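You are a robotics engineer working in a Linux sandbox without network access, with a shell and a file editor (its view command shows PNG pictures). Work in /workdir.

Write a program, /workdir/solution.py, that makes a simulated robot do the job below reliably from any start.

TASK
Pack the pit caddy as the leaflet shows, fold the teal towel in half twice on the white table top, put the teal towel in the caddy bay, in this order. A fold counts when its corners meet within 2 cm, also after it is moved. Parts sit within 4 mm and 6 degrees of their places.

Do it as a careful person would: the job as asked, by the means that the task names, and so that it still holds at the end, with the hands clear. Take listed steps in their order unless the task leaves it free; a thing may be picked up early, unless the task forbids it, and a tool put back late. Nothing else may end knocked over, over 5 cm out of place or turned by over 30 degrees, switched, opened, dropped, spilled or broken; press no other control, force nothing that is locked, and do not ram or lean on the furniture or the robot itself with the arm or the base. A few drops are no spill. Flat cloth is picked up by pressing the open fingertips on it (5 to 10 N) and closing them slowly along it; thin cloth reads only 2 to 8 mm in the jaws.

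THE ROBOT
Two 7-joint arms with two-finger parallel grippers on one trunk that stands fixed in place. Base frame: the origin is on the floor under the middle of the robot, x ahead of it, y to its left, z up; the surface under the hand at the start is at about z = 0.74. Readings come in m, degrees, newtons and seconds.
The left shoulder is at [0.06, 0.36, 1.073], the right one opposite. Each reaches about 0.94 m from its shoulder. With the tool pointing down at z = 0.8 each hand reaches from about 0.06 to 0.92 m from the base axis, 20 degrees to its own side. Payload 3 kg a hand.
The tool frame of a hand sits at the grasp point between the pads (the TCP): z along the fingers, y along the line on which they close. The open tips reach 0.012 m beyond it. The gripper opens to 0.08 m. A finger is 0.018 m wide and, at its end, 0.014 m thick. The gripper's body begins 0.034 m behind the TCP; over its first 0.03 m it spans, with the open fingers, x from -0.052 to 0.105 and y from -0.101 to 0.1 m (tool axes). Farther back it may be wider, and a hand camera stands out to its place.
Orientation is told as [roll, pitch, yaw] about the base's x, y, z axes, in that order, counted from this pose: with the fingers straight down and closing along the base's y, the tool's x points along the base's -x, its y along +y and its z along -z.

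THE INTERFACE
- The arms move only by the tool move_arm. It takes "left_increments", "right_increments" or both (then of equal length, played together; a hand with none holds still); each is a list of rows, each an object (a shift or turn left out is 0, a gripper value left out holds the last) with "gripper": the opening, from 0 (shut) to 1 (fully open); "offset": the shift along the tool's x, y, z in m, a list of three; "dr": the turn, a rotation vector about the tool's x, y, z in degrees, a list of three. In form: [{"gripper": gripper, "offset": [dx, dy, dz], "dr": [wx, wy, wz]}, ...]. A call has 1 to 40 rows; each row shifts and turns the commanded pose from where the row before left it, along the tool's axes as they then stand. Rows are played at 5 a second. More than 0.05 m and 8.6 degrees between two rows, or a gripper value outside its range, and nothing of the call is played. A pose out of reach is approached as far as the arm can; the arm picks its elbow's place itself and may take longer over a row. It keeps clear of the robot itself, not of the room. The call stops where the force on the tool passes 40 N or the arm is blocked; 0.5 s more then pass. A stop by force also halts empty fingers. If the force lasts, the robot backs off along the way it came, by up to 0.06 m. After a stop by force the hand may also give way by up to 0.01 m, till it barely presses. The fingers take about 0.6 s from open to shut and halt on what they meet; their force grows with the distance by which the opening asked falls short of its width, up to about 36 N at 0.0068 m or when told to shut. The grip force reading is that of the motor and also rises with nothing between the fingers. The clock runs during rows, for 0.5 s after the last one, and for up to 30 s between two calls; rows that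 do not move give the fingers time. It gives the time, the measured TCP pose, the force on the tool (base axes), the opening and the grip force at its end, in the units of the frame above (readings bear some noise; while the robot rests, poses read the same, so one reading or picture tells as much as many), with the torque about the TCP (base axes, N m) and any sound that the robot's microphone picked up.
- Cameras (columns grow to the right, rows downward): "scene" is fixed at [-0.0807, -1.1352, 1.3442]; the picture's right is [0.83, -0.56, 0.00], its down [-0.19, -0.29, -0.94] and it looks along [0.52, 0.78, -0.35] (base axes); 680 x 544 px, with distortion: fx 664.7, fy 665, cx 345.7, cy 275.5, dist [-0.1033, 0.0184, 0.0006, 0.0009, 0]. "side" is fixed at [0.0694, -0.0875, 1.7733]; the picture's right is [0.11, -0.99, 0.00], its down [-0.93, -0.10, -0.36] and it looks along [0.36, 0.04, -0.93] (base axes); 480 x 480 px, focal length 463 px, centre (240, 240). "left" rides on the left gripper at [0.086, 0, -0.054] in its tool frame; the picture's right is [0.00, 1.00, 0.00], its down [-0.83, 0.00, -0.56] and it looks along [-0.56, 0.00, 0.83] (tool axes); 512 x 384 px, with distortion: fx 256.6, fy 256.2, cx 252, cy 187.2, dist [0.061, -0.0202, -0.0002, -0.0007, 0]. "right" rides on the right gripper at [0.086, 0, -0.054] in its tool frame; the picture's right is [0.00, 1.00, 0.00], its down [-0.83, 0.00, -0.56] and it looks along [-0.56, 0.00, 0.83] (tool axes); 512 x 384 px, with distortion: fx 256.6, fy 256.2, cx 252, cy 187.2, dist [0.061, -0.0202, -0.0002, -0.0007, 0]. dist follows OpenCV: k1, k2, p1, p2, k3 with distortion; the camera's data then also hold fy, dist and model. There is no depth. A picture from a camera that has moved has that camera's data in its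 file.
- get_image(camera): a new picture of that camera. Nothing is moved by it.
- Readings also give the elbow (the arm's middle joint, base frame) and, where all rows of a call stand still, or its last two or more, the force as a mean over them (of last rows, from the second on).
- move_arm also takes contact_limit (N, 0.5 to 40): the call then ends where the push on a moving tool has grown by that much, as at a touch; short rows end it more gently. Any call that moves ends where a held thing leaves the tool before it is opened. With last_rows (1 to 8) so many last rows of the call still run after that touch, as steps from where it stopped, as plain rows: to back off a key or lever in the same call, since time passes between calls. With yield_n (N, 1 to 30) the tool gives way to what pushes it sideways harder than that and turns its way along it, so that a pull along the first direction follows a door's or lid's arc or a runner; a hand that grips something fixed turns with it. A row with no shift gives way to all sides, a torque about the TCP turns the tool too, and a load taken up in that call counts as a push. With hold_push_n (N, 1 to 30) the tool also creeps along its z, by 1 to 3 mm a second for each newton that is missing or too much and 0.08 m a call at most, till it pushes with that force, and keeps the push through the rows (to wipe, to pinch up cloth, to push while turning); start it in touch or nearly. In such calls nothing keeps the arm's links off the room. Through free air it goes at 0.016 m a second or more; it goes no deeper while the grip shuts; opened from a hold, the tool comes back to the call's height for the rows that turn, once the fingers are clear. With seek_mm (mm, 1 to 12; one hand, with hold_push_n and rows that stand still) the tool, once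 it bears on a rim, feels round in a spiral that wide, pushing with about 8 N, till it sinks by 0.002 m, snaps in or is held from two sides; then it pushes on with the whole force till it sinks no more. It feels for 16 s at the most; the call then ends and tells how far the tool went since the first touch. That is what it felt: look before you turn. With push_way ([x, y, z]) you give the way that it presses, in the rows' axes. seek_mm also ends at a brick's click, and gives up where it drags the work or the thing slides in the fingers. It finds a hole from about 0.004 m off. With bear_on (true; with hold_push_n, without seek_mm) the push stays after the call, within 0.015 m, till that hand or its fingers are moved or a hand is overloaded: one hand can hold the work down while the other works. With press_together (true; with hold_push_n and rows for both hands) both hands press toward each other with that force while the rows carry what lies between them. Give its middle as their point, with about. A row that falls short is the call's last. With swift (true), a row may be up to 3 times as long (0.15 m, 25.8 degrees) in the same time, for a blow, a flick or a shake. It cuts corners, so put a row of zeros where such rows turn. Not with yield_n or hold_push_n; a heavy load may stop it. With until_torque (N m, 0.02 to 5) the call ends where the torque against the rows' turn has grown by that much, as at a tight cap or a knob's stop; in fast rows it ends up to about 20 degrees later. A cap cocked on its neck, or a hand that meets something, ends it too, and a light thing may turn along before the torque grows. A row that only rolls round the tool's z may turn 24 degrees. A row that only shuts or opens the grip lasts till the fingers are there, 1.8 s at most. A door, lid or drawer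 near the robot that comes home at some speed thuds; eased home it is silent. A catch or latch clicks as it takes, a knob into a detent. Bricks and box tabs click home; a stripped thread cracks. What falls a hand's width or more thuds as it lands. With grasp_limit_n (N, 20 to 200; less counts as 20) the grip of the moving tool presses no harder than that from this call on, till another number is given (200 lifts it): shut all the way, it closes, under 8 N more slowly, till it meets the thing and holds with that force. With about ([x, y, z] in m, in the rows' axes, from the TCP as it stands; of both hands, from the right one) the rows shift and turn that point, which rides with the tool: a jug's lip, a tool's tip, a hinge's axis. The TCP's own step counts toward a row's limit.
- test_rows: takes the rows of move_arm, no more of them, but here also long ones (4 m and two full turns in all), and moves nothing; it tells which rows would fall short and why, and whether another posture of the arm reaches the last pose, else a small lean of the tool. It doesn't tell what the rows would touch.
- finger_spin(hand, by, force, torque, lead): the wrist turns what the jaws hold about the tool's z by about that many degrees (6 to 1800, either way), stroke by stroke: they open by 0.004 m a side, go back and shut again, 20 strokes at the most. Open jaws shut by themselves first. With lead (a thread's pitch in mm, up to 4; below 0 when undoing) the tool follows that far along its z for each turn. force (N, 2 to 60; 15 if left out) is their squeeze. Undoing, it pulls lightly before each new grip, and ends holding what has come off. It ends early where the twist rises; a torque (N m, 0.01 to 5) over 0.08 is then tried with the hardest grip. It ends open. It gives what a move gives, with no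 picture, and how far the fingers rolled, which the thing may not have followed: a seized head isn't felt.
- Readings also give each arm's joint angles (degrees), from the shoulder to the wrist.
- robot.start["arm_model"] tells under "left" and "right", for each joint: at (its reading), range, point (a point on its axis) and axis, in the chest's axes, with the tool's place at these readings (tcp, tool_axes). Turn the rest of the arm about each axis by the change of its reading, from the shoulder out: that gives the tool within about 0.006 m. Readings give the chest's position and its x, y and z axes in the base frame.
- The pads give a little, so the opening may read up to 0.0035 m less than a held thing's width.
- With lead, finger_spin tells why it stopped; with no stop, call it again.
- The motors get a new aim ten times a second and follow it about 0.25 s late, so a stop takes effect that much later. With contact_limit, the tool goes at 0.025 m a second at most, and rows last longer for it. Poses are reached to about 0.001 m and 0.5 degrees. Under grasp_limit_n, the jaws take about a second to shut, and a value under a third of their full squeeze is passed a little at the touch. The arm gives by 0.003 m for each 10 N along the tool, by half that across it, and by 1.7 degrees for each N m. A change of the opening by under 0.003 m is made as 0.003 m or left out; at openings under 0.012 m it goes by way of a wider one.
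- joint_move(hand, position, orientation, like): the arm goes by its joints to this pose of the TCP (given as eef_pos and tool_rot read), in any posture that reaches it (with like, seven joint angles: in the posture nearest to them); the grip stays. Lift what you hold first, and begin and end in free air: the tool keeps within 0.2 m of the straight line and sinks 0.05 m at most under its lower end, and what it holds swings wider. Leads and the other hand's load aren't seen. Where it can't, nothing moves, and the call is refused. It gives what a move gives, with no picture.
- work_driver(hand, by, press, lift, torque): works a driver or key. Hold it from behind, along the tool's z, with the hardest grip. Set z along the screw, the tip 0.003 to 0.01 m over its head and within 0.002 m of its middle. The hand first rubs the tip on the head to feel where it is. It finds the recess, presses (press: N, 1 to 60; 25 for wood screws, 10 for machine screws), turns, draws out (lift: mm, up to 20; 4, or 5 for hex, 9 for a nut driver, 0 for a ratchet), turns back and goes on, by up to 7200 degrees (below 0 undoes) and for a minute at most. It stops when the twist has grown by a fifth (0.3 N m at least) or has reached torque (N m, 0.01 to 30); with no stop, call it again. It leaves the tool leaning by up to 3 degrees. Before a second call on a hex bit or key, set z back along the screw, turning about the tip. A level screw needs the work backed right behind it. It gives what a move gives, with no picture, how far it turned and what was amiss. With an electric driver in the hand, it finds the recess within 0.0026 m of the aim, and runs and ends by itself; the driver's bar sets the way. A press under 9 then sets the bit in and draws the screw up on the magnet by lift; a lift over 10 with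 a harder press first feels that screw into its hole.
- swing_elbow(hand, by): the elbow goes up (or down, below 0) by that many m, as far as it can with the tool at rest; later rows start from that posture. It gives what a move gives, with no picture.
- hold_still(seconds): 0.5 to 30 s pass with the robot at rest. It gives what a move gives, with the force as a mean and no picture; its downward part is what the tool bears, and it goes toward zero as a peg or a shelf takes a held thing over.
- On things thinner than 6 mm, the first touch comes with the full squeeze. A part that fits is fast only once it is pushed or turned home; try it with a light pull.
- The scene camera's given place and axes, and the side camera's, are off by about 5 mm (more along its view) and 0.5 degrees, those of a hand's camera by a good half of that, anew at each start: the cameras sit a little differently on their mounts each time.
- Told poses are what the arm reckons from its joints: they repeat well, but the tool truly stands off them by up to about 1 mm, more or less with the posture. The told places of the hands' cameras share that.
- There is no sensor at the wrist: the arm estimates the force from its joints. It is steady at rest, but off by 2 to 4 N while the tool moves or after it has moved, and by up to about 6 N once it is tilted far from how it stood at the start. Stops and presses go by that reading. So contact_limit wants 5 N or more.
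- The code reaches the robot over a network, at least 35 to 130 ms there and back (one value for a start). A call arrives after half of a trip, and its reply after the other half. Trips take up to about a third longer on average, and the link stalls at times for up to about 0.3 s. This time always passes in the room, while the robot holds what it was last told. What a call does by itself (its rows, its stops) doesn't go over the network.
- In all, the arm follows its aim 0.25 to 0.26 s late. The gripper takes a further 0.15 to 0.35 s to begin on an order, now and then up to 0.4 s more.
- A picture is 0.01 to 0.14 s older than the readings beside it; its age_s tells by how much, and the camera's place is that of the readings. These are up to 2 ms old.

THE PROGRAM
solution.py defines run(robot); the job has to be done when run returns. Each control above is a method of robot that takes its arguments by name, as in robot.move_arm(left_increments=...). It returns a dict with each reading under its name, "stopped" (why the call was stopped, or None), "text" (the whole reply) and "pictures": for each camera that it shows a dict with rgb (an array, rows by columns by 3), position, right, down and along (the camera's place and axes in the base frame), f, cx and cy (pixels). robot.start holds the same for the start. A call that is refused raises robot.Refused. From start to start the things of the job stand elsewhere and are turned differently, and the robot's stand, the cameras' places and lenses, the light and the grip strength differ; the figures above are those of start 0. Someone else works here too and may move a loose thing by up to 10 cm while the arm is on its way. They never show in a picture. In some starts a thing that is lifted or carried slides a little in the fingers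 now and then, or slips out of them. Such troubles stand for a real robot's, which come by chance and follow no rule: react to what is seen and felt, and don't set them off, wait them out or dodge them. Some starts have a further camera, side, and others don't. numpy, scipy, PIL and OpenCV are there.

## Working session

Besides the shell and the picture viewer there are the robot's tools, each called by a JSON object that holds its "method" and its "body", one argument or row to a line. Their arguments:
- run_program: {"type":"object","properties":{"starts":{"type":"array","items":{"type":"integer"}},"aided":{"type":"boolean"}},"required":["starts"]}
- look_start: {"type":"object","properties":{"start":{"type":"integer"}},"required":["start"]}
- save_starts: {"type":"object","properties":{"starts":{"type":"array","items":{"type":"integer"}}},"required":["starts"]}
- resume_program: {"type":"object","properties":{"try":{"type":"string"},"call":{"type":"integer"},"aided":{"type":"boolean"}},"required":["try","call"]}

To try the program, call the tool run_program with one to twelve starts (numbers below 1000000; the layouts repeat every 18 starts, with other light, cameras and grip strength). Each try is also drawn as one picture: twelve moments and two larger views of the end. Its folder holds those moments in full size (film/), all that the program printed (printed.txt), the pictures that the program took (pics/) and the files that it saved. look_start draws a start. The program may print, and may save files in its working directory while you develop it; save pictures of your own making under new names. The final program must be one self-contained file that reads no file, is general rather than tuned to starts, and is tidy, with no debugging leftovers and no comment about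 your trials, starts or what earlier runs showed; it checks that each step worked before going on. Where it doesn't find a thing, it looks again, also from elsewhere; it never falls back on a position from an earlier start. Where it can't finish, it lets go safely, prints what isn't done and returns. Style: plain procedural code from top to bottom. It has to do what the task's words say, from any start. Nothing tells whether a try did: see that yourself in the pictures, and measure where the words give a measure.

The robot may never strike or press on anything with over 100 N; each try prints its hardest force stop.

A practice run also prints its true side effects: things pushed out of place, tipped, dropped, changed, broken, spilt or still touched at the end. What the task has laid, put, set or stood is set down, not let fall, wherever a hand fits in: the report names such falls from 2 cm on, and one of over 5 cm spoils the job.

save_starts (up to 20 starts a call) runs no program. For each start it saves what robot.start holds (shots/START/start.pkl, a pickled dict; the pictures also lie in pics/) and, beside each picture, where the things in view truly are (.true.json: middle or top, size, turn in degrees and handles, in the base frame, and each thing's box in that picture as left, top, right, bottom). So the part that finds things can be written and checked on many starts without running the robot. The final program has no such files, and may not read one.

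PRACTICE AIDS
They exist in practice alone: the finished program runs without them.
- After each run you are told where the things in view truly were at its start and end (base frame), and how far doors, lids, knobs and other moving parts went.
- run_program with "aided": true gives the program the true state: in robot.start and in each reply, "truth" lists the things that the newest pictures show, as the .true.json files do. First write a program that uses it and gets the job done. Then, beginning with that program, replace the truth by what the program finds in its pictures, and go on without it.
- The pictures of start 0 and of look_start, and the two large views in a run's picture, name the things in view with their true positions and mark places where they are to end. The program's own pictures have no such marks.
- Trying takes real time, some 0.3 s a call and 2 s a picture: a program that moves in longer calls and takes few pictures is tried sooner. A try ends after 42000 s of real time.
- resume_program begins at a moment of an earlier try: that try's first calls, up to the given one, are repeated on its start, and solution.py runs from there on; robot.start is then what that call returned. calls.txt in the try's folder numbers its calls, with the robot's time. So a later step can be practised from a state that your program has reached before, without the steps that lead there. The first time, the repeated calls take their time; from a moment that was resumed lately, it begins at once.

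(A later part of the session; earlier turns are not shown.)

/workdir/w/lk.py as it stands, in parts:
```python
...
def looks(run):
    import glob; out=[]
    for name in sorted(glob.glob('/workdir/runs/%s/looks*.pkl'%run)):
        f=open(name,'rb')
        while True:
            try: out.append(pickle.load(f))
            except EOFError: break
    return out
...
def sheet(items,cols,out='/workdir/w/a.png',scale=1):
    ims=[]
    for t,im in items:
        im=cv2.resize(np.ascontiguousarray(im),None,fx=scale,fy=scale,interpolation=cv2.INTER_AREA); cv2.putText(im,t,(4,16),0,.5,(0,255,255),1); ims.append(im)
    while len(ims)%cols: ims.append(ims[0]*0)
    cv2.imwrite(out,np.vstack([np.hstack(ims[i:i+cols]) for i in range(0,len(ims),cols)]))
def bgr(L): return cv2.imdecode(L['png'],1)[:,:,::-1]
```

```bash
cd /workdir; cat src/g_pack.py
```

```text
# ---------------------------------------------------------------- packing the caddy

# Where a part is held, counted from its foot: when it stands, to stand it up, and where else it may be to shift it.
GRIP_HEIGHTS = {"wheel": (0.021, 0.0125), "pack": (0.082, 0.072, 0.048, 0.024), "bottle": (0.0705, 0.044, 0.02)}
# The hand's pitch for packing. A wheel is held aslant, so that the post passes beside the hand.
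PACKING_PITCHES = {"wheel": (38,), "pack": (0, 20), "bottle": (0, 20)}
SHIFTING_PITCHES, RIGHTING_PITCHES = (0, -20, 20), (42, 55, -20, -33)
GRIP_FORCE, GRIP_ROOM, RELEASE_ROOM = 25, 0.018, 0.006


def grip_at(pose, part):
    """The part as seen from the tool frame at this pose, with its width between the fingers."""
    axes = tool_axes(pose).T @ part["axes"]
    width = {"wheel": 2 * WHEEL_RADIUS, "pack": PACK_SIZE[np.abs(axes[1]).argmax()],
             "bottle": 0.0176 if stands(part) else 0.028}[part["kind"]]
    return {"width": width, **part, "foot": (part["foot"] - pose[:3]) @ tool_axes(pose), "axes": axes}


def span_of(grip):
    """How wide the part is between the open fingers, which is more than its width if it lies askew."""
    points = part_cloud(grip)
    between = (np.abs(points[:, 0]) < 0.012) & (np.abs(points[:, 2]) < 0.011)
    return max(grip["width"], 2 * np.abs(points[between, 1]).max(initial=0) - 0.001)


def in_hand(hand, grip):
    pose = state["pose"][hand]
    return {**grip, "foot": pose[:3] + tool_axes(pose) @ grip["foot"], "axes": tool_axes(pose) @ grip["axes"]}


def holding_pose(hand, grip, goal):
    """The pose at which the held part is at the goal."""
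    axes = goal["axes"] @ grip["axes"].T
    pose = pose_from(goal["foot"] - axes @ grip["foot"], axes)
    pose[5] = wrist_yaw(hand, pose, pose[5])[0]
    return pose


def rating(hand, pose, opening, room, cloud):
    """How good a pose is for the hand, if it comes down on it with room to spare; None if it won't do."""
    load = effort({hand: np.array([pose, raised(pose, 0.12)])})
    if load >= 1:
        return None
    gap = room * 0.7
    for by in (0, 0.02, 0.05):
        gap = min(gap, clearance(raised(pose, by), opening + room, cloud) + by / 50)
        if gap < room / 5:
            return None
    return gap - 0.006 * load - 2e-5 * abs(pose[5]) - 1e-4 * abs(pose[4])


def near_to(part, cloud):
    return cloud[np.linalg.norm(cloud - part["foot"], axis=1) < 0.33]


def grasps_for(hand, part, pitches, cloud):
    """Poses in which a hand can take the part, the best first, without those that have failed twice."""
    axis, heights = part["axes"][:, 2], GRIP_HEIGHTS[part["kind"]]
    heights = heights[:1] if stands(part) else heights[1:] if pitches == SHIFTING_PITCHES else heights[1:2]
    first = heading(part["axes"][:, 0] if stands(part) else axis)
    any_yaw = pitches == SHIFTING_PITCHES or (stands(part) and part["kind"] != "pack")
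    cloud, rated = near_to(part, cloud), []
    for height, yaw, pitch in lattice(heights, first + np.arange(0, 360, 10 if any_yaw else 180), pitches):
        place = np.maximum(part["foot"] + axis * height, [-1, -1, state["table"] + 0.018])
        pose = np.r_[place, 0, pitch, wrist_yaw(hand, place, yaw)[0]]
        grip = grip_at(pose, part)
        opening = span_of(grip)
        failures = sum(length((pose - old)[:3]) < 0.008 and length((pose - old)[3:]) < 15 for old in state["failed"])
        value = rating(hand, pose, opening, GRIP_ROOM, cloud) if opening + GRIP_ROOM < 0.08 and failures < 2 else None
        if value is not None:
            rated.append((value - opening + grip["width"] - 0.02 * (heights[0] - height), pose))
    return [pose for _, pose in sorted(rated, key=lambda pair: -pair[0])]


def puts_for(hand, grip, goals, cloud):
    """The goals to which the hand can bring the held part, each with the hand's pose there, the best first."""
    rated = []
    for goal in goals:
        pose = holding_pose(hand, grip, goal)
        if abs(pose[3]) < 5 and abs(pose[4]) < 72:
            value = rating(hand, pose, grip["width"], RELEASE_ROOM, near_to(goal, cloud))
            if value is not None:
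                rated.append((value - goal["cost"], goal, pose))
    return [(goal, pose) for _, goal, pose in sorted(rated, key=lambda entry: -entry[0])]


def carry_height(start, end, cloud):
    """A height at which the hand and its part pass over everything between two poses."""
    lowest = POST_TOP + 0.015 + max(start[2], end[2] if abs(start[4] - end[4]) > 5 else 0) - state["table"]
    for height in np.arange(lowest, SAFE_HEIGHT, 0.03):
        if all(clearance(at_height(pose, height), 0.08, cloud) > 0.015 for pose in segment(start, end, 12)):
            return height
    return SAFE_HEIGHT


def plan_transfer(robot, hand, part, goals, pitches):
    """How a hand can bring the part to one of the goals: its grasp, that goal and the height between; or None."""
    cloud = obstacles([part])
    grasps, tests = grasps_for(hand, part, pitches, cloud), 0
    while grasps and goals and tests < 16:
        grasp = grasps[0]
        grasps = [other for other in grasps if np.abs(other - grasp).max() > 12 or length((other - grasp)[:3]) > 0.02]
        tests += 1
        if not in_reach(robot, {hand: [at_height(grasp, 0.2), grasp]}):
            continue
        for goal, put in puts_for(hand, grip_at(grasp, part), goals, cloud)[:7:2]:
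            height = carry_height(grasp, put, cloud)
            above = at_height(grasp, height)
            tests += 1
            if in_reach(robot, {hand: [above, grasp, above, at_height(put, height), put]}):
                return grasp, goal, height
    return None


def nothing_moved(view):
    """Whether the loose parts that show in this view are still where they were found."""
    for part in state["parts"]:
        distance = np.linalg.norm(middle_of(part) - view["at"])
        nearer = [part_cloud(other) for other in state["parts"]
                  if np.linalg.norm(middle_of(other) - view["at"]) < distance - 1e-6]
        if distance < 0.35 and part_likeness([covered(view, nearer + packed_clouds())], part,
                                             in_view=0.12, unseen=1.0) < 0.25:
            return False
    return True


def holds(hand, grip):
    return abs(state["width"][hand] + 0.001 - grip["width"]) < 0.004


def let_go(robot, hand, height):
    """Opens the fingers a little and draws the hand straight up to this height."""
    set_jaws(robot, hand, state["width"][hand] + RELEASE_ROOM + 0.001)
    go(robot, hand, raised(state["aim"][hand], 0.025), step=0.01)
    go(robot, hand, at_height(state["aim"][hand], height))


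def pick_up(robot, hand, part, grasp, height):
    """Takes the part and lifts it; returns how it sits in the hand, or None."""
    grip, hover = grip_at(grasp, part), at_height(grasp, max(height, 0.2))
    hover[4] = max(hover[4], 0)
    state["failed"].append(grasp)
    if hop(robot, {hand: hover}, opening=span_of(grip) + GRIP_ROOM):
        return None
    for over in (max(0.04, state["table"] + 0.095 - grasp[2]), 0.0):
        view = look(robot, hand)
        part, share = refit([view], part)
        if share < 0.3 or part_likeness([view], part, unseen=0.8) < 0.35 or (over and not nothing_moved(view)):
            return None
        grasp = holding_pose(hand, grip, part)
        trust_readings(hand)
        pace = {"step": 0.02} if over else {"step": 0.003, "contact_limit": 8}
        if go(robot, hand, raised(grasp, over), **pace):
            return None
    width = set_jaws(robot, hand, 0, grasp_limit_n=GRIP_FORCE) + 0.001
    if not grip["width"] - 0.004 < width < span_of(grip) + 0.004:
        let_go(robot, hand, height)
        return None
    grip = grip_at(state["pose"][hand], {**part, "width": width})
    grip["foot"][1] = 0.0
    seen, share = refit([look(robot, hand)], in_hand(hand, grip), (0.002, 0.0002, 0, 0, 0, 0), turn(grasp[5]))
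    if share > 0.5:
        grip = grip_at(state["pose"][hand], seen)
    if go(robot, hand, raised(grasp, 0.03), step=0.015) is None:
        go(robot, hand, at_height(grasp, height))
    state["failed"].pop()
    return grip


def check_grip(view, hand, grip):
    """How the part sits in the hand now that it may have slid; None if it is gone."""
    if not holds(hand, grip):
        return None
    frame = turn(state["pose"][hand][5])
    seen, share = refit([view], in_hand(hand, grip), (0.0003, 0, 0.004, 0, 0, 0), frame, (12, 6, 3, 2))
    for leeway in ((0.004, 0.002, 0.004, 0, 0, 0), (0.004, 0, 0.004, 0, 8, 0)):
        freer, better = refit([view], seen, leeway, frame, (16, 10, 6, 3, 2))
        if better > max(share + 0.15, 0.5):
            seen, share = freer, better
    return grip_at(state["pose"][hand], seen) if share > 0.4 else grip


def carry(robot, hand, grip, goal, height):
    """Brings the held part over the goal; False if it is lost or the arm doesn't get there."""
    for _ in range(3):
        if not holds(hand, grip):
            return False
        if go(robot, hand, at_height(state["aim"][hand], height),
              at_height(holding_pose(hand, grip, goal), height)) is None:
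            return True
    return False


def set_down(robot, hand, grip, goal, height):
    """Carries the held part to a free place on the table, or as far as the arm gets, and leaves it there."""
    arrived = carry(robot, hand, grip, goal, height)
    grip = check_grip(look(robot, hand), hand, grip)
    if grip is not None:
        put = holding_pose(hand, grip, goal)
        if arrived:
            go(robot, hand, raised(put, 0.02), step=0.02)
        go(robot, hand, at_height(state["aim"][hand], put[2] - state["table"] - 0.004), contact_limit=6)
        let_go(robot, hand, height)


def seat_goal(seat, spin, lift):
    """The part in its seat, turned about its axis and released a little over its rest."""
    part = seated(seat)
    return {**part, "foot": part["foot"] + UP * lift, "axes": turn(spin) @ part["axes"],
            "spin": spin, "lift": lift, "cost": 0.3 * lift}


def insert(robot, grip, seat, goal, height):
    """Lowers the left hand's part into its seat, trying along a spiral while it lands on the rim.

    Returns whether it went in, and the grip if it is still held.
    """
    clear = seat["rim"] - seat["rest"] - goal["lift"]
    for attempt in range(14):
        nudge = 0.0011 * np.sqrt(attempt) * direction(137.5 * attempt)
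        if not carry(robot, "left", grip, goal, height):
            break
        for close in (False, True):
            view = look(robot, "left")
            grip = check_grip(view, "left", grip)
            if grip is None:
                return False, None
            if not follow_caddy(covered(view, [part_cloud(in_hand("left", grip))]), search=not close) and not close:
                return False, grip
            goal = seat_goal(seat, goal["spin"], goal["lift"])
            put = holding_pose("left", grip, goal) + np.r_[nudge, 0, 0, 0, 0]
            trust_readings("left")
            if np.linalg.norm(put[:2] - state["aim"]["left"][:2]) > 0.004:
                go(robot, "left", np.r_[put[:2], state["aim"]["left"][2], put[3:]])
            go(robot, "left", raised(put, clear + (0.004 if close else 0.012)), step=0.02)
        for push in (6, 10):
            go(robot, "left", raised(put, 0 if goal["lift"] else -0.002), contact_limit=push)
            if state["pose"]["left"][2] < put[2] + 0.003 and holds("left", grip):
                return True, grip
    return False, grip if holds("left", grip) else None


def free_places(part, count=6):
    """Points on the bare table, near the caddy and far from other things, where there is room for the part."""
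    cells = table_cells(0.03)
    cells = cells[cells[:, 2] == state["table"]]
    round_about = cells[:, None] + np.vstack([arc(0.07, 0, count=8), np.zeros(3)])
    white = np.nan_to_num([sample(layer(view, "white"), project(view, round_about)) for view in state["views"]])
    cells = cells[white.max(axis=0).min(axis=1) > 0.5]
    room = cKDTree(obstacles([part])[:, :2]).query(cells[:, :2])[0]
    merit = np.minimum(room, 0.13) - 0.15 * np.linalg.norm(cells - in_caddy([0.03, -0.25]), axis=1)
    merit[room < (0.045 if stands(part) else 0.065)] = -np.inf
    places = []
    while len(places) < count and np.isfinite(merit).any():
        places.append(cells[merit.argmax()])
        merit[np.linalg.norm(cells - places[-1], axis=1) < 0.05] = -np.inf
    return places


def transfer(robot, part, goals, pitches):
    """Has one of the hands bring the part to one of the goals on the table; False if neither can."""
    for hand in HANDS:
        if goals and grasps_for(hand, part, pitches, obstacles([part])):
            hop(robot, {OTHER[hand]: rest_pose(OTHER[hand])})
            plan = plan_transfer(robot, hand, part, goals, pitches)
            if plan:
                grip = pick_up(robot, hand, part, plan[0], plan[2])
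                if grip is not None:
                    set_down(robot, hand, grip, *plan[1:])
                return True
    return False


def shift(robot, part, least):
    """Stands the part where it can be taken for packing, or lays it where it can be stood up.

    A standing part goes at least so far. A wheel is laid flat by setting it on its rim, nearly level.
    """
    kind, cloud, places = part["kind"], obstacles([part]), free_places(part)

    def goals_for(axes, height):
        return [{**resting_at(part, place, turn(yaw) @ axes, height), "cost": 0.0005 * rank}
                for rank, place in enumerate(places) for yaw in range(0, 360, 30)]

    standing = goals_for(np.eye(3), HEIGHTS[kind] / 2)
    if kind == "pack":
        standing = [goal for goal in standing if grasps_for("left", goal, PACKING_PITCHES[kind], cloud)]
    else:
        standing = [goal for first in range(0, len(standing), 12) for goal in standing[first:first + 12]
                    * bool(grasps_for("left", standing[first], PACKING_PITCHES[kind], cloud))]
    if stands(part):
        return transfer(robot, part, [goal for goal in standing if length(goal["foot"] - part["foot"]) >= least],
                        SHIFTING_PITCHES)
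    if kind == "wheel":
        standing = goals_for(turn(0, 25), 0.024) + goals_for(turn(0, 155), 0.024)
    if transfer(robot, part, standing, RIGHTING_PITCHES):
        return True
    level = CADDY_FLOOR * (np.abs(caddy_spots(middle_of(part))) < CADDY_HALF).all()
    lying = [goal for goal in goals_for(part["axes"], middle_of(part)[2] - state["table"] - level)
             if any(puts_for("left", grip_at(grasp, goal), standing[:24], cloud)
                    for grasp in grasps_for("left", goal, RIGHTING_PITCHES, cloud))]
    return transfer(robot, part, lying, SHIFTING_PITCHES)


def make_room(robot, parts):
    """Shifts one of these parts, which can't be packed from where they are, or else a part next to one."""
    def distance(other):
        return min(length(other["foot"] - part["foot"]) for part in parts)

    for part in sorted(state["parts"], key=distance):
        least = 0.06 if distance(part) else 0.02 * (part["kind"] != "pack")
        if distance(part) < 0.17 and shift(robot, part, least):
            return


def sits_in(view, seat):
    seen, _ = refit([view], seated(seat), (0.002, 0.002, 0.002, 0, 0, 2))
    return part_likeness([view], seen, above=0.01 if seat["kind"] == "wheel" else 0.05) > 0.4


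def fill_seat(robot, seat):
    """One attempt at bringing a fitting part into the seat."""
    unwind(robot)
    survey(robot)
    hop(robot, {"right": rest_pose("right")})
    kind = seat["kind"]
    fitting = [part for part in state["parts"] if (part["kind"], part["colour"]) == (kind, seat["colour"])]
    goals = [seat_goal(seat, spin, lift) for spin in range(0, 360, 180 if kind == "pack" else 10)
             for lift in ((0.0, 0.004, 0.008, 0.012, 0.015) if kind == "wheel" else (0.0,))]
    for part in sorted(filter(stands, fitting), key=lambda part: np.linalg.norm(part["foot"][:2] - state["caddy"][:2])):
        plan = plan_transfer(robot, "left", part, goals, PACKING_PITCHES[kind])
        if plan:
            break
    else:
        if fitting:
            make_room(robot, fitting)
        return
    grasp, goal, height = plan
    grip = pick_up(robot, "left", part, grasp, height)
    if grip is None:
        return
    went_in, grip = insert(robot, grip, seat, goal, height)
    if went_in:
        let_go(robot, "left", 0.18)
        view = look(robot, "left")
        follow_caddy(covered(view, [part_cloud(seated(seat))]), search=False)
        seat["filled"] = sits_in(view, seat)
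    elif grip is not None:
        set_down(robot, "left", grip, part, height)


def pack_caddy(robot):
    for seat in state["seats"]:
        for _ in range(16):
            fill_seat(robot, seat)
            if seat["filled"]:
                break
        else:
            raise Unfinished(f"a {seat['colour']} {seat['kind']} could not be packed, "
                             "so the rest of the caddy and the towel are left as they are")
    state["parts"] = []


def check_caddy(robot):
    """Looks whether the packed parts still sit in their places; the top wheel stands for the whole stack."""
    doubtful = state["seats"][3:]
    for aside in (0.0, -0.07, 0.06):
        view = look_from(robot, "left", np.r_[in_caddy([0.15, aside], 0.27), 0, 25, 0])
        follow_caddy(view)
        doubtful = [seat for seat in doubtful if not sits_in(view, seat)]
        if not doubtful:
            return
    raise Unfinished(", ".join(f"a {seat['colour']} {seat['kind']} is no longer in its place" for seat in doubtful))
```

```bash
cd /workdir/runs; grep -n "pack" 105_start118/log.txt | cut -c1-260 | head -40; echo ...; wc -l 105_start118/log.txt; cat 105_start118/printed.txt
```

```text
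9:  11   12.7  survey  -> None 2 [<dark wheel [638.8 137.1 740. ] z[0. 0.] y-0 s1.00>, <dark wheel [326.7 118.1 740. ] z[0. 0.] y-0 s1.00>, <dark wheel [ 442.1 -140.4  740. ] z[0. 0.] y-0 s0.97>, <dark wheel [556.3 -59.9 740. ] z[0. 0.] y-0 s0.97>, <blue pack 
33:  40   56.5  survey  -> None 2 [<dark wheel [639.1 136.4 740. ] z[0. 0.] y-0 s1.00>, <dark wheel [556.5 -60.7 740. ] z[0. 0.] y-0 s0.97>, <dark wheel [ 442.3 -141.2  740. ] z[0. 0.] y-0 s0.95>, <blue pack [548.7 117.5 740. ] z[0. 0.] y170 s0.91>, <blue pack
59:  69  101.8  survey  -> None 2 [<dark wheel [638.7 137.  740. ] z[0. 0.] y-0 s1.00>, <dark wheel [556.2 -60.  740. ] z[0. 0.] y-0 s0.96>, <blue pack [548.3 117.8 740. ] z[0. 0.] y170 s0.92>, <blue pack [672.2  47.  740. ] z[0. 0.] y105 s0.70>, <purple bottl
82:  96  142.6  survey  -> None 2 [<dark wheel [556.1 -60.3 740. ] z[0. 0.] y-0 s0.96>, <dark wheel [ 400.5 -136.2  740. ] z[0. 0.] y-0 s0.94>, <blue pack [548.1 117.7 740. ] z[0. 0.] y170 s0.92>, <blue pack [672.1  46.8 740. ] z[0. 0.] y105 s0.68>, <purple bo
107: 125  185.2  survey  -> None 2 [<dark wheel [556.1 -60.1 740. ] z[0. 0.] y-0 s0.97>, <blue pack [548.1 117.6 740. ] z[0. 0.] y170 s0.93>, <blue pack [672.   46.8 740. ] z[0. 0.] y105 s0.72>, <purple bottle [597.1  37.6 740. ] z[0. 0.] y-0 s0.71>, <green bo
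129: 151  224.6  survey  -> None 2 [<dark wheel [ 400.4 -135.7  740. ] z[0. 0.] y-0 s0.98>, <blue pack [548.5 117.6 740. ] z[0. 0.] y170 s0.92>, <blue pack [672.6  46.6 740. ] z[0. 0.] y105 s0.72>, <purple bottle [597.5  37.6 740. ] z[0. 0.] y-0 s0.70>, <green
151: 175  258.9 > fill_seat  seat(blue pack 0.004)
153: 180  267.3  survey  -> None 2 [<blue pack [548.4 117.9 740. ] z[0. 0.] y170 s0.92>, <blue pack [672.5  47.1 740. ] z[0. 0.] y105 s0.71>, <purple bottle [597.4  37.8 740. ] z[0. 0.] y0 s0.72>, <green bottle [485.8 151.1 740. ] z[0. 0.] y-0 s0.69>, <yellow 
156: 183  270.9  plan_transfer -> [[  0.5484   0.1179   0.822    0.       0.     -10.3124], <blue pack [553.5 312.1 744. ] z[0. 0.] y90>, 0.215] 
157: 183  270.9  > pick_up  left <blue pack [548.4 117.9 740. ] z[0. 0.] y170 s0.92> [  0.5484   0.1179   0.822    0.       0.     -10.3124] 0.215
158: 185  274.9   likeness [view185l] <blue pack [548.5 118.3 740. ] z[0. 0.] y170 s0.92> 0.9835
160: 187  277.5   likeness [view187l] <blue pack [548.4 118.7 740. ] z[0. 0.] y170 s0.92> 0.9174
163: 192  285.2  pick_up -> <blue pack [ 0.  -0.1 81.4] z[-0.3  0.1] y0 s0.92> 
164: 192  285.2  > insert  <blue pack [ 0.  -0.1 81.4] z[-0.3  0.1] y0 s0.92> seat(blue pack 0.004) <blue pack [553.5 312.1 744. ] z[0. 0.] y90> 0.215
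165: 195  288.8   check_grip view195l left <blue pack [ 0.  -0.1 81.4] z[-0.3  0.1] y0 s0.92> -> <blue pack [-0.1 -0.1 81.7] z[-0.3  0.1] y0 s0.92> 
167: 197  290.8   check_grip view197l left <blue pack [-0.1 -0.1 81.7] z[-0.3  0.1] y0 s0.92> -> <blue pack [-0.5 -0.1 81.9] z[-0.3  0.1] y0 s0.92> 
170: 199  294.0  insert -> [True, <blue pack [-0.5 -0.1 81.9] z[-0.3  0.1] y0 s0.92>] 
175: 203  297.7 > fill_seat  seat(blue pack 0.004)
177: 208  307.1  survey  -> None 2 [<blue pack [672.4  46.8 740. ] z[0. 0.] y105 s0.74>, <purple bottle [597.4  37.5 740. ] z[0. 0.] y-0 s0.71>, <green bottle [486.2 150.4 740. ] z[0. 0.] y0 s0.72>, <yellow bottle [455.4  69.5 740. ] z[0. 0.] y-0 s0.65>, <red 
180: 211  310.7  plan_transfer -> [[  0.6724   0.0468   0.822    0.       0.     -75.2068], <blue pack [553.9 269.8 744. ] z[0. 0.] y90>, 0.215] 
181: 211  310.7  > pick_up  left <blue pack [672.4  46.8 740. ] z[0. 0.] y105 s0.74> [  0.6724   0.0468   0.822    0.       0.     -75.2068] 0.215
182: 214  316.3   likeness [view214l] <blue pack [671.4  46.6 740. ] z[0. 0.] y105 s0.74> 0.9455
184: 216  318.9   likeness [view216l] <blue pack [671.7  46.3 740. ] z[0. 0.] y105 s0.74> 0.9936
187: 221  326.6  pick_up -> <blue pack [ 0.   0.3 81.8] z[-0.3 -0.2] y0 s0.74> 
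188: 221  326.6  > insert  <blue pack [ 0.   0.3 81.8] z[-0.3 -0.2] y0 s0.74> seat(blue pack 0.004) <blue pack [553.9 269.8 744. ] z[0. 0.] y90> 0.215
192: 222  328.0 > fill_seat  seat(blue pack 0.004)
194: 237  364.6  survey  -> None 6 [<blue pack [716.  111.8 752.5] z[51.9 24.3] y25 s0.55>, <purple bottle [597.4  37.6 740. ] z[0. 0.] y-0 s0.72>, <green bottle [485.9 150.9 740. ] z[0. 0.] y0 s0.76>, <yellow bottle [455.3  69.5 740. ] z[0. 0.] y-0 s0.66>, <r
195: 239  374.8  > shift  <blue pack [716.  111.8 752.5] z[51.9 24.3] y25 s0.55> 0
215: 259  404.0 > fill_seat  seat(blue pack 0.004)
217: 273  439.8  survey  -> None 6 [<blue pack [716.2 111.7 752.5] z[51.9 24.2] y25 s0.55>, <purple bottle [ 398.4 -133.7  740. ] z[0. 0.] y0 s0.81>, <green bottle [486.3 150.7 740. ] z[0. 0.] y-0 s0.74>, <yellow bottle [455.5  70.  740. ] z[0. 0.] y-0 s0.66>,
218: 275  450.1  > shift  <blue pack [716.2 111.7 752.5] z[51.9 24.2] y25 s0.55> 0
221: 275  450.1 > fill_seat  seat(blue pack 0.004)
223: 289  489.3  survey  -> None 6 [<blue pack [716.1 111.7 752.5] z[52.1 23.9] y25 s0.55>, <purple bottle [ 398.2 -134.2  740. ] z[0. 0.] y-0 s0.81>, <green bottle [486.3 150.5 740. ] z[0. 0.] y-0 s0.73>, <yellow bottle [455.7  69.3 740. ] z[0. 0.] y-0 s0.66>
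224: 291  500.4  > shift  <blue pack [716.1 111.7 752.5] z[52.1 23.9] y25 s0.55> 0
227: 291  500.4 > fill_seat  seat(blue pack 0.004)
229: 305  538.8  survey  -> None 6 [<blue pack [716.  111.6 752.5] z[51.7 24.6] y25 s0.56>, <purple bottle [ 398.  -134.1  740. ] z[0. 0.] y-0 s0.80>, <green bottle [485.8 150.5 740. ] z[0. 0.] y-0 s0.74>, <yellow bottle [454.9  68.9 740. ] z[0. 0.] y0 s0.67>,
230: 307  549.2  > shift  <blue pack [716.  111.6 752.5] z[51.7 24.6] y25 s0.56> 0
233: 307  549.2 > fill_seat  seat(blue pack 0.004)
235: 321  587.4  survey  -> None 6 [<blue pack [716.2 111.6 752.5] z[51.8 24.5] y25 s0.56>, <purple bottle [ 398. -134.  740.] z[0. 0.] y-0 s0.81>, <green bottle [485.6 150.9 740. ] z[0. 0.] y-0 s0.73>, <yellow bottle [455.5  69.2 740. ] z[0. 0.] y0 s0.67>, <r
236: 323  597.9  > shift  <blue pack [716.2 111.6 752.5] z[51.8 24.5] y25 s0.56> 0
...
299 105_start118/log.txt
Not done: a blue pack could not be packed, so the rest of the caddy and the towel are left as they are
calls 484 looks 154 filled 5
```

```bash
cd /workdir/runs; grep -n "fill_seat.*yellow" 105_start121/log.txt | head -3; awk '/> fill_seat.*green/{f=1} f' 105_start121/log.txt | cut -c1-330 | head -60
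```

```text
378: 388  518.5 > fill_seat  seat(yellow bottle 0.004)
395: 403  537.3 > fill_seat  seat(yellow bottle 0.004)
400: 420  564.5 > fill_seat  seat(yellow bottle 0.004)
 342  469.8 > fill_seat  seat(green bottle 0.004)
 344  472.6   refit_caddy [view344l] [ 0.46    0.2796 -0.1146] -> [[ 0.4602  0.2773 -0.0415], 0.9837] 
 344  472.6  survey  -> None 1 [<green bottle [445.2  11.3 740. ] z[0. 0.] y0 s0.65>, <yellow bottle [319.9 -53.2 740. ] z[0. 0.] y0 s0.71>, <red bottle [488.9 -67.5 740. ] z[0. 0.] y-0 s0.70>] 
 346  474.0   in_reach -> True 
 347  474.0   in_reach -> True 
 347  474.0  plan_transfer -> [[0.4452 0.0113 0.8105 0.     0.     0.    ], <green bottle [528.2 175.2 744. ] z[0. 0.] y30>, 0.2035] 
 347  474.0  > pick_up  left <green bottle [445.2  11.3 740. ] z[0. 0.] y0 s0.65> [0.4452 0.0113 0.8105 0.     0.     0.    ] 0.2035
 349  477.4   likeness [view349l] <green bottle [443.6  12.1 740. ] z[0. 0.] y0 s0.65> 0.8408
 349  477.4   nothing_moved -> True 
 351  479.1   likeness [view351l] <green bottle [444.3  12.2 740. ] z[0. 0.] y0 s0.65> 0.9811
 352  479.1   move None [] [l, [0.4444 0.0119 0.8104], [-2.2 -0.1  1.5], 0.0351]
 353  484.1   set_jaws  left 0 -> 0.017 
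 356  486.6  pick_up -> <green bottle [ 0.3  0.2 71.1] z[-0.2 -0.4] y-180 s0.65> 
 356  486.6  > insert  <green bottle [ 0.3  0.2 71.1] z[-0.2 -0.4] y-180 s0.65> seat(green bottle 0.004) <green bottle [528.2 175.2 744. ] z[0. 0.] y30> 0.2035
 358  488.4   check_grip view358l left <green bottle [ 0.3  0.2 71.1] z[-0.2 -0.4] y-180 s0.65> -> <green bottle [-1.9  0.7 73.7] z[-0.2 -0.4] y-180 s0.65> 
 358  488.4   refit_caddy [view358l] [ 0.4602  0.2773 -0.0415] -> [[ 0.46    0.2791 -0.1264], 0.9407] 
 360  490.2   check_grip view360l left <green bottle [-1.9  0.7 73.7] z[-0.2 -0.4] y-180 s0.65> -> <green bottle [-1.8  0.6 73.4] z[-0.2 -0.4] y-180 s0.65> 
 360  490.2   refit_caddy [view360l] [ 0.46    0.2791 -0.1264] -> [[0.4599 0.2788 0.0256], 0.7808] 
 362  491.5   STOP stopped in row 1 (left hand): touch; the commanded pose now lies on the row's line, as far along as the tool got [] [l, [0.5267 0.1751 0.8388], [-1.5 -1.2  1.7], 0.017]
 363  492.9   STOP stopped in row 1 (left hand): touch; the commanded pose now lies on the row's line, as far along as the tool got [] [l, [0.5271 0.1752 0.8387], [-1.8 -1.6  2. ], 0.017]
 365  495.4   check_grip view365l left <green bottle [-1.8  0.6 73.4] z[-0.2 -0.4] y-180 s0.65> -> <green bottle [-1.8  0.7 73.8] z[-0.2 -0.4] y-180 s0.65> 
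 365  495.4   refit_caddy [view365l] [0.4599 0.2788 0.0256] -> [[ 0.4602  0.2788 -0.1276], 0.9474] 
 367  497.4   check_grip view367l left <green bottle [-1.8  0.7 73.8] z[-0.2 -0.4] y-180 s0.65> -> <green bottle [-1.7  0.7 73.7] z[-0.2 -0.4] y-180 s0.65> 
 367  497.4   refit_caddy [view367l] [ 0.4602  0.2788 -0.1276] -> [[ 0.4601  0.2786 -0.1583], 0.7808] 
 369  498.4   STOP stopped in row 1 (left hand): touch; the commanded pose now lies on the row's line, as far along as the tool got [] [l, [0.5253 0.1754 0.8387], [-2.4 -1.   1.6], 0.017]
 370  499.8   STOP stopped in row 1 (left hand): touch; the commanded pose now lies on the row's line, as far along as the tool got [] [l, [0.5255 0.1756 0.8386], [-2.7 -1.2  2.6], 0.017]
 372  502.3   check_grip view372l left <green bottle [-1.7  0.7 73.7] z[-0.2 -0.4] y-180 s0.65> -> <green bottle [-0.7  0.9 72.6] z[-0.2 -0.4] y-180 s0.65> 
 372  502.3   refit_caddy [view372l] [ 0.4601  0.2786 -0.1583] -> [[ 0.46    0.2789 -0.0835], 0.9224] 
 374  504.1   check_grip view374l left <green bottle [-0.7  0.9 72.6] z[-0.2 -0.4] y-180 s0.65> -> <green bottle [-0.7  0.9 72.3] z[-0.2 -0.4] y-180 s0.65> 
 374  504.1   refit_caddy [view374l] [ 0.46    0.2789 -0.0835] -> [[ 0.46    0.2786 -0.0537], 0.7183] 
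 376  505.2   STOP stopped in row 1 (left hand): touch; the commanded pose now lies on the row's line, as far along as the tool got [] [l, [0.5278 0.1738 0.8386], [-1.5  0.2  2.1], 0.017]
 377  506.4   STOP stopped in row 1 (left hand): touch; the commanded pose now lies on the row's line, as far along as the tool got [] [l, [0.5278 0.1738 0.8386], [-1.4  0.   1.9], 0.017]
 379  508.9   check_grip view379l left <green bottle [-0.7  0.9 72.3] z[-0.2 -0.4] y-180 s0.65> -> <green bottle [-0.7  0.9 72.4] z[-0.2 -0.4] y-180 s0.65> 
 379  508.9   refit_caddy [view379l] [ 0.46    0.2786 -0.0537] -> [[ 0.4598  0.279  -0.11  ], 0.9224] 
 381  510.7   check_grip view381l left <green bottle [-0.7  0.9 72.4] z[-0.2 -0.4] y-180 s0.65> -> <green bottle [-0.7  0.9 72.9] z[-0.2 -0.4] y-180 s0.65> 
 381  510.7   refit_caddy [view381l] [ 0.4598  0.279  -0.11  ] -> [[ 0.4598  0.2788 -0.3471], 0.7763] 
 383  511.8   STOP stopped in row 1 (left hand): touch; the commanded pose now lies on the row's line, as far along as the tool got [] [l, [0.5281 0.1776 0.8366], [-0.2 -0.2  1.8], 0.017]
 384  513.1   move None [] [l, [0.5279 0.1769 0.815 ], [-0.8  1.9  0.7], 0.017]
 384  514.8  insert -> [True, <green bottle [-0.7  0.9 72.9] z[-0.2 -0.4] y-180 s0.65>] cpu1.1
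 385  516.3  set_jaws  left 0.024 -> 0.024 
 388  518.5  refit_caddy [view388l] [ 0.4598  0.2788 -0.3471] -> [[ 0.4597  0.2785 -0.1026], 0.9722] 
 388  518.5  sits_in -> True 
 388  518.5 fill_seat -> None cpu1.8
 388  518.5 > fill_seat  seat(yellow bottle 0.004)
 390  521.4   refit_caddy [view390l] [ 0.4597  0.2785 -0.1026] -> [[0.4599 0.2776 0.0825], 1] 
 390  521.4  survey  -> None 1 [<yellow bottle [319.4 -52.9 740. ] z[0. 0.] y-0 s0.73>, <red bottle [488.4 -67.  740. ] z[0. 0.] y-0 s0.71>] 
 392  522.8   in_reach -> True 
 393  522.8   in_reach -> True 
 393  522.8  plan_transfer -> [[ 0.3194 -0.0529  0.8105  0.      0.     -0.    ], <yellow bottle [579.9 305.7 744. ] z[0. 0.] y-60>, 0.2035] 
 393  522.8  > pick_up  left <yellow bottle [319.4 -52.9 740. ] z[0. 0.] y-0 s0.73> [ 0.3194 -0.0529  0.8105  0.      0.     -0.    ] 0.2035
 395  526.7   likeness [view395l] <yellow bottle [319.4 -53.  740. ] z[0. 0.] y-0 s0.73> 0.8685
 395  526.7   nothing_moved -> True 
 397  528.5   likeness [view397l] <yellow bottle [319.5 -52.4 740. ] z[0. 0.] y0 s0.73> 0.9881
 398  528.5   move None [] [l, [ 0.3203 -0.053   0.8097], [-0.7 -0.6  1.9], 0.0351]
 399  533.6   set_jaws  left 0 -> 0.017 
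 402  535.9  pick_up -> <yellow bottle [ 1.  -0.  71.2] z[-0.2  0.2] y180 s0.73> 
 402  535.9  > insert  <yellow bottle [ 1.  -0.  71.2] z[-0.2  0.2] y180 s0.73> seat(yellow bottle 0.004) <yellow bottle [579.9 305.7 744. ] z[0. 0.] y-60> 0.2035
 403  535.9   STOP stopped in row 4 (left hand): the held thing left the tool; the commanded pose is now the measured one [heard: thud] [l, [0.3758 0.0242 0.9431], [-1.6  0.5  1.7], 0.0046]
 403  537.3  insert -> [False, None] 
 403  537.3 fill_seat -> None 
```

```bash
cd /workdir/runs; sed -n '1,8p;188,222p' 105_start118/log.txt | cut -c1-250; ls 105_start118 | head -30; cat ../w/lk.py; cat ../w/ed.py
```

```text
   2    1.7 find_mount -> [[-0.      0.0028 -0.0008  0.      0.     -0.016 ], 0.92] 
   4    1.7 find_mount -> [[-0.     -0.0006  0.0003  0.      0.      0.4114], 0.96] 
   5    1.7  refit_caddy [view3l, view5r] [0.459 0.33  0.   ] [8, 6, 4, 3, 2] -> [[ 0.461   0.3286 -0.1109], 0.8991] 
   5    1.7  refit_caddy [view3l, view5r] [  0.459   0.33  180.   ] [8, 6, 4, 3, 2] -> [[  0.4614   0.3285 179.9196], 0.462] 
   5    1.7 find_caddy -> [ 0.461   0.3286 -0.1109] 
   7    6.3 find_leaflet -> [0.6969 0.3532 0.    ] 
   7    6.3 > fill_seat  seat(dark wheel 0.004)
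   9    9.7   refit_caddy [view9l] [ 0.461   0.3286 -0.1109] -> [[ 0.4605  0.3283 -0.0017], 0.9934] 
 221  326.6  > insert  <blue pack [ 0.   0.3 81.8] z[-0.3 -0.2] y0 s0.74> seat(blue pack 0.004) <blue pack [553.9 269.8 744. ] z[0. 0.] y90> 0.215
 222  326.6   STOP stopped in row 5 (left hand): the held thing left the tool; the commanded pose is now the measured one [heard: thud] [l, [0.6186 0.1453 0.9553], [1.7 0.1 0. ], 0.031]
 222  328.0  insert -> [False, None] 
 222  328.0 fill_seat -> None cpu1.0
 222  328.0 > fill_seat  seat(blue pack 0.004)
 225  332.2   refit_caddy [view225l] [0.4598 0.3278 0.0297] -> [[0.4599 0.3281 0.0488], 0.9915] 
 237  364.6  survey  -> None 6 [<blue pack [716.  111.8 752.5] z[51.9 24.3] y25 s0.55>, <purple bottle [597.4  37.6 740. ] z[0. 0.] y-0 s0.72>, <green bottle [485.9 150.9 740. ] z[0. 0.] y0 s0.76>, <yellow bottle [455.3  69.5 740. ] z[0. 0.] y-0 s0.6
 239  374.8  > shift  <blue pack [716.  111.8 752.5] z[51.9 24.3] y25 s0.55> 0
 239  374.8  shift -> False cpu1.1
 239  374.8  > shift  <purple bottle [597.4  37.6 740. ] z[0. 0.] y-0 s0.72> 0.06
 241  377.4    in_reach -> True 
 242  377.4    in_reach -> True 
 242  377.4   plan_transfer -> [[ 0.5974  0.0376  0.8105  0.      0.     -0.    ], <purple bottle [ 399.9 -133.7  740. ] z[0. 0.] y0 s0.72>, 0.2035] 
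 242  377.4   > pick_up  left <purple bottle [597.4  37.6 740. ] z[0. 0.] y-0 s0.72> [ 0.5974  0.0376  0.8105  0.      0.     -0.    ] 0.2035
 245  383.5    likeness [view245l] <purple bottle [597.4  38.7 740. ] z[0. 0.] y-0 s0.72> 0.8679
 245  383.5    nothing_moved -> True 
 247  385.2    likeness [view247l] <purple bottle [597.3  38.7 740. ] z[0. 0.] y-0 s0.72> 0.9777
 248  385.2    move None [] [l, [0.5973 0.0386 0.81  ], [0.7 0.8 0.3], 0.036]
 249  390.8    set_jaws  left 0 -> 0.0173 
 252  393.9   pick_up -> <purple bottle [-0.5  0.1 70.9] z[ 0.2 -0.3] y-180 s0.72> 
 252  393.9   > set_down  left <purple bottle [-0.5  0.1 70.9] z[ 0.2 -0.3] y-180 s0.72> <purple bottle [ 399.9 -133.7  740. ] z[0. 0.] y0 s0.72> 0.2035
 254  396.1    check_grip view254l left <purple bottle [-0.5  0.1 70.9] z[ 0.2 -0.3] y-180 s0.72> -> <purple bottle [-1.6 -0.3 72.6] z[ 0.2 -0.3] y-180 s0.72> 
 256  398.3    STOP stopped in row 1 (left hand): touch; the commanded pose now lies on the row's line, as far along as the tool got [] [l, [ 0.3986 -0.1339  0.8107], [1.9 0.1 1.1], 0.0173]
 257  401.6    set_jaws  left 0.0243 -> 0.0241 
 259  404.0   set_down -> None 
 259  404.0  shift -> True 
 259  404.0 fill_seat -> None cpu21.3
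 259  404.0 > fill_seat  seat(blue pack 0.004)
 261  406.6   refit_caddy [view261l] [0.4599 0.3281 0.0488] -> [[0.46   0.3281 0.0097], 0.9872] 
 273  439.8  survey  -> None 6 [<blue pack [716.2 111.7 752.5] z[51.9 24.2] y25 s0.55>, <purple bottle [ 398.4 -133.7  740. ] z[0. 0.] y0 s0.81>, <green bottle [486.3 150.7 740. ] z[0. 0.] y-0 s0.74>, <yellow bottle [455.5  70.  740. ] z[0. 0.] y-0 s
 275  450.1  > shift  <blue pack [716.2 111.7 752.5] z[51.9 24.2] y25 s0.55> 0
 275  450.1  shift -> False cpu1.0
 275  450.1 fill_seat -> None cpu21.9
 275  450.1 > fill_seat  seat(blue pack 0.004)
 277  454.3   refit_caddy [view277l] [0.46   0.3281 0.0097] -> [[0.4599 0.3277 0.0852], 0.9787] 
calls.txt
film
film.png
log.txt
looks.pkl
looks1.pkl
pics
printed.txt
solution.py
state.pkl
import sys; sys.path.insert(0,'/workdir')
import pickle, numpy as np, cv2
import solution as S
S.log=lambda *a: None
def looks(run):
    import glob; out=[]
    for name in sorted(glob.glob('/workdir/runs/%s/looks*.pkl'%run)):
        f=open(name,'rb')
        while True:
            try: out.append(pickle.load(f))
            except EOFError: break
    return out
def view(L):
    v=S.make_view({**L['pic'],'rgb':cv2.imdecode(L['png'],1)},L['mount']); v['pose']=L['pose']; v['hidden']=S.finger_mask(v,L['pose'],L['width']); return v
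def sheet(items,cols,out='/workdir/w/a.png',scale=1):
    ims=[]
    for t,im in items:
        im=cv2.resize(np.ascontiguousarray(im),None,fx=scale,fy=scale,interpolation=cv2.INTER_AREA); cv2.putText(im,t,(4,16),0,.5,(0,255,255),1); ims.append(im)
    while len(ims)%cols: ims.append(ims[0]*0)
    cv2.imwrite(out,np.vstack([np.hstack(ims[i:i+cols]) for i in range(0,len(ims),cols)]))
def bgr(L): return cv2.imdecode(L['png'],1)[:,:,::-1]
def sub(path, old, new):
    path='/workdir/'+path
    s=open(path).read(); assert s.count(old)==1,(path,old[:60],s.count(old)); open(path,'w').write(s.replace(old,new))
def setfn(path, name, new):
    """replace top-level function `name` by text new"""
    import re
    path='/workdir/'+path
    s=open(path).read(); m=re.search(r'^def %s\(.*?(?=\n\n\n|\Z)'%name,s,re.S|re.M); assert m,name
    open(path,'w').write(s[:m.start()]+new.strip('\n')+s[m.end():]+('' if s[m.end():] else '\n'))
```

```bash
cd /workdir/w; cat > t82.py <<'E'
from lk import *
Ls=looks('105_start118')
it=[(str(L['n'])+L['hand'],bgr(L)) for L in Ls if 259<L['n']<=273]
sheet(it,3)
E
python3 t82.py
```

```text
(no output)
```

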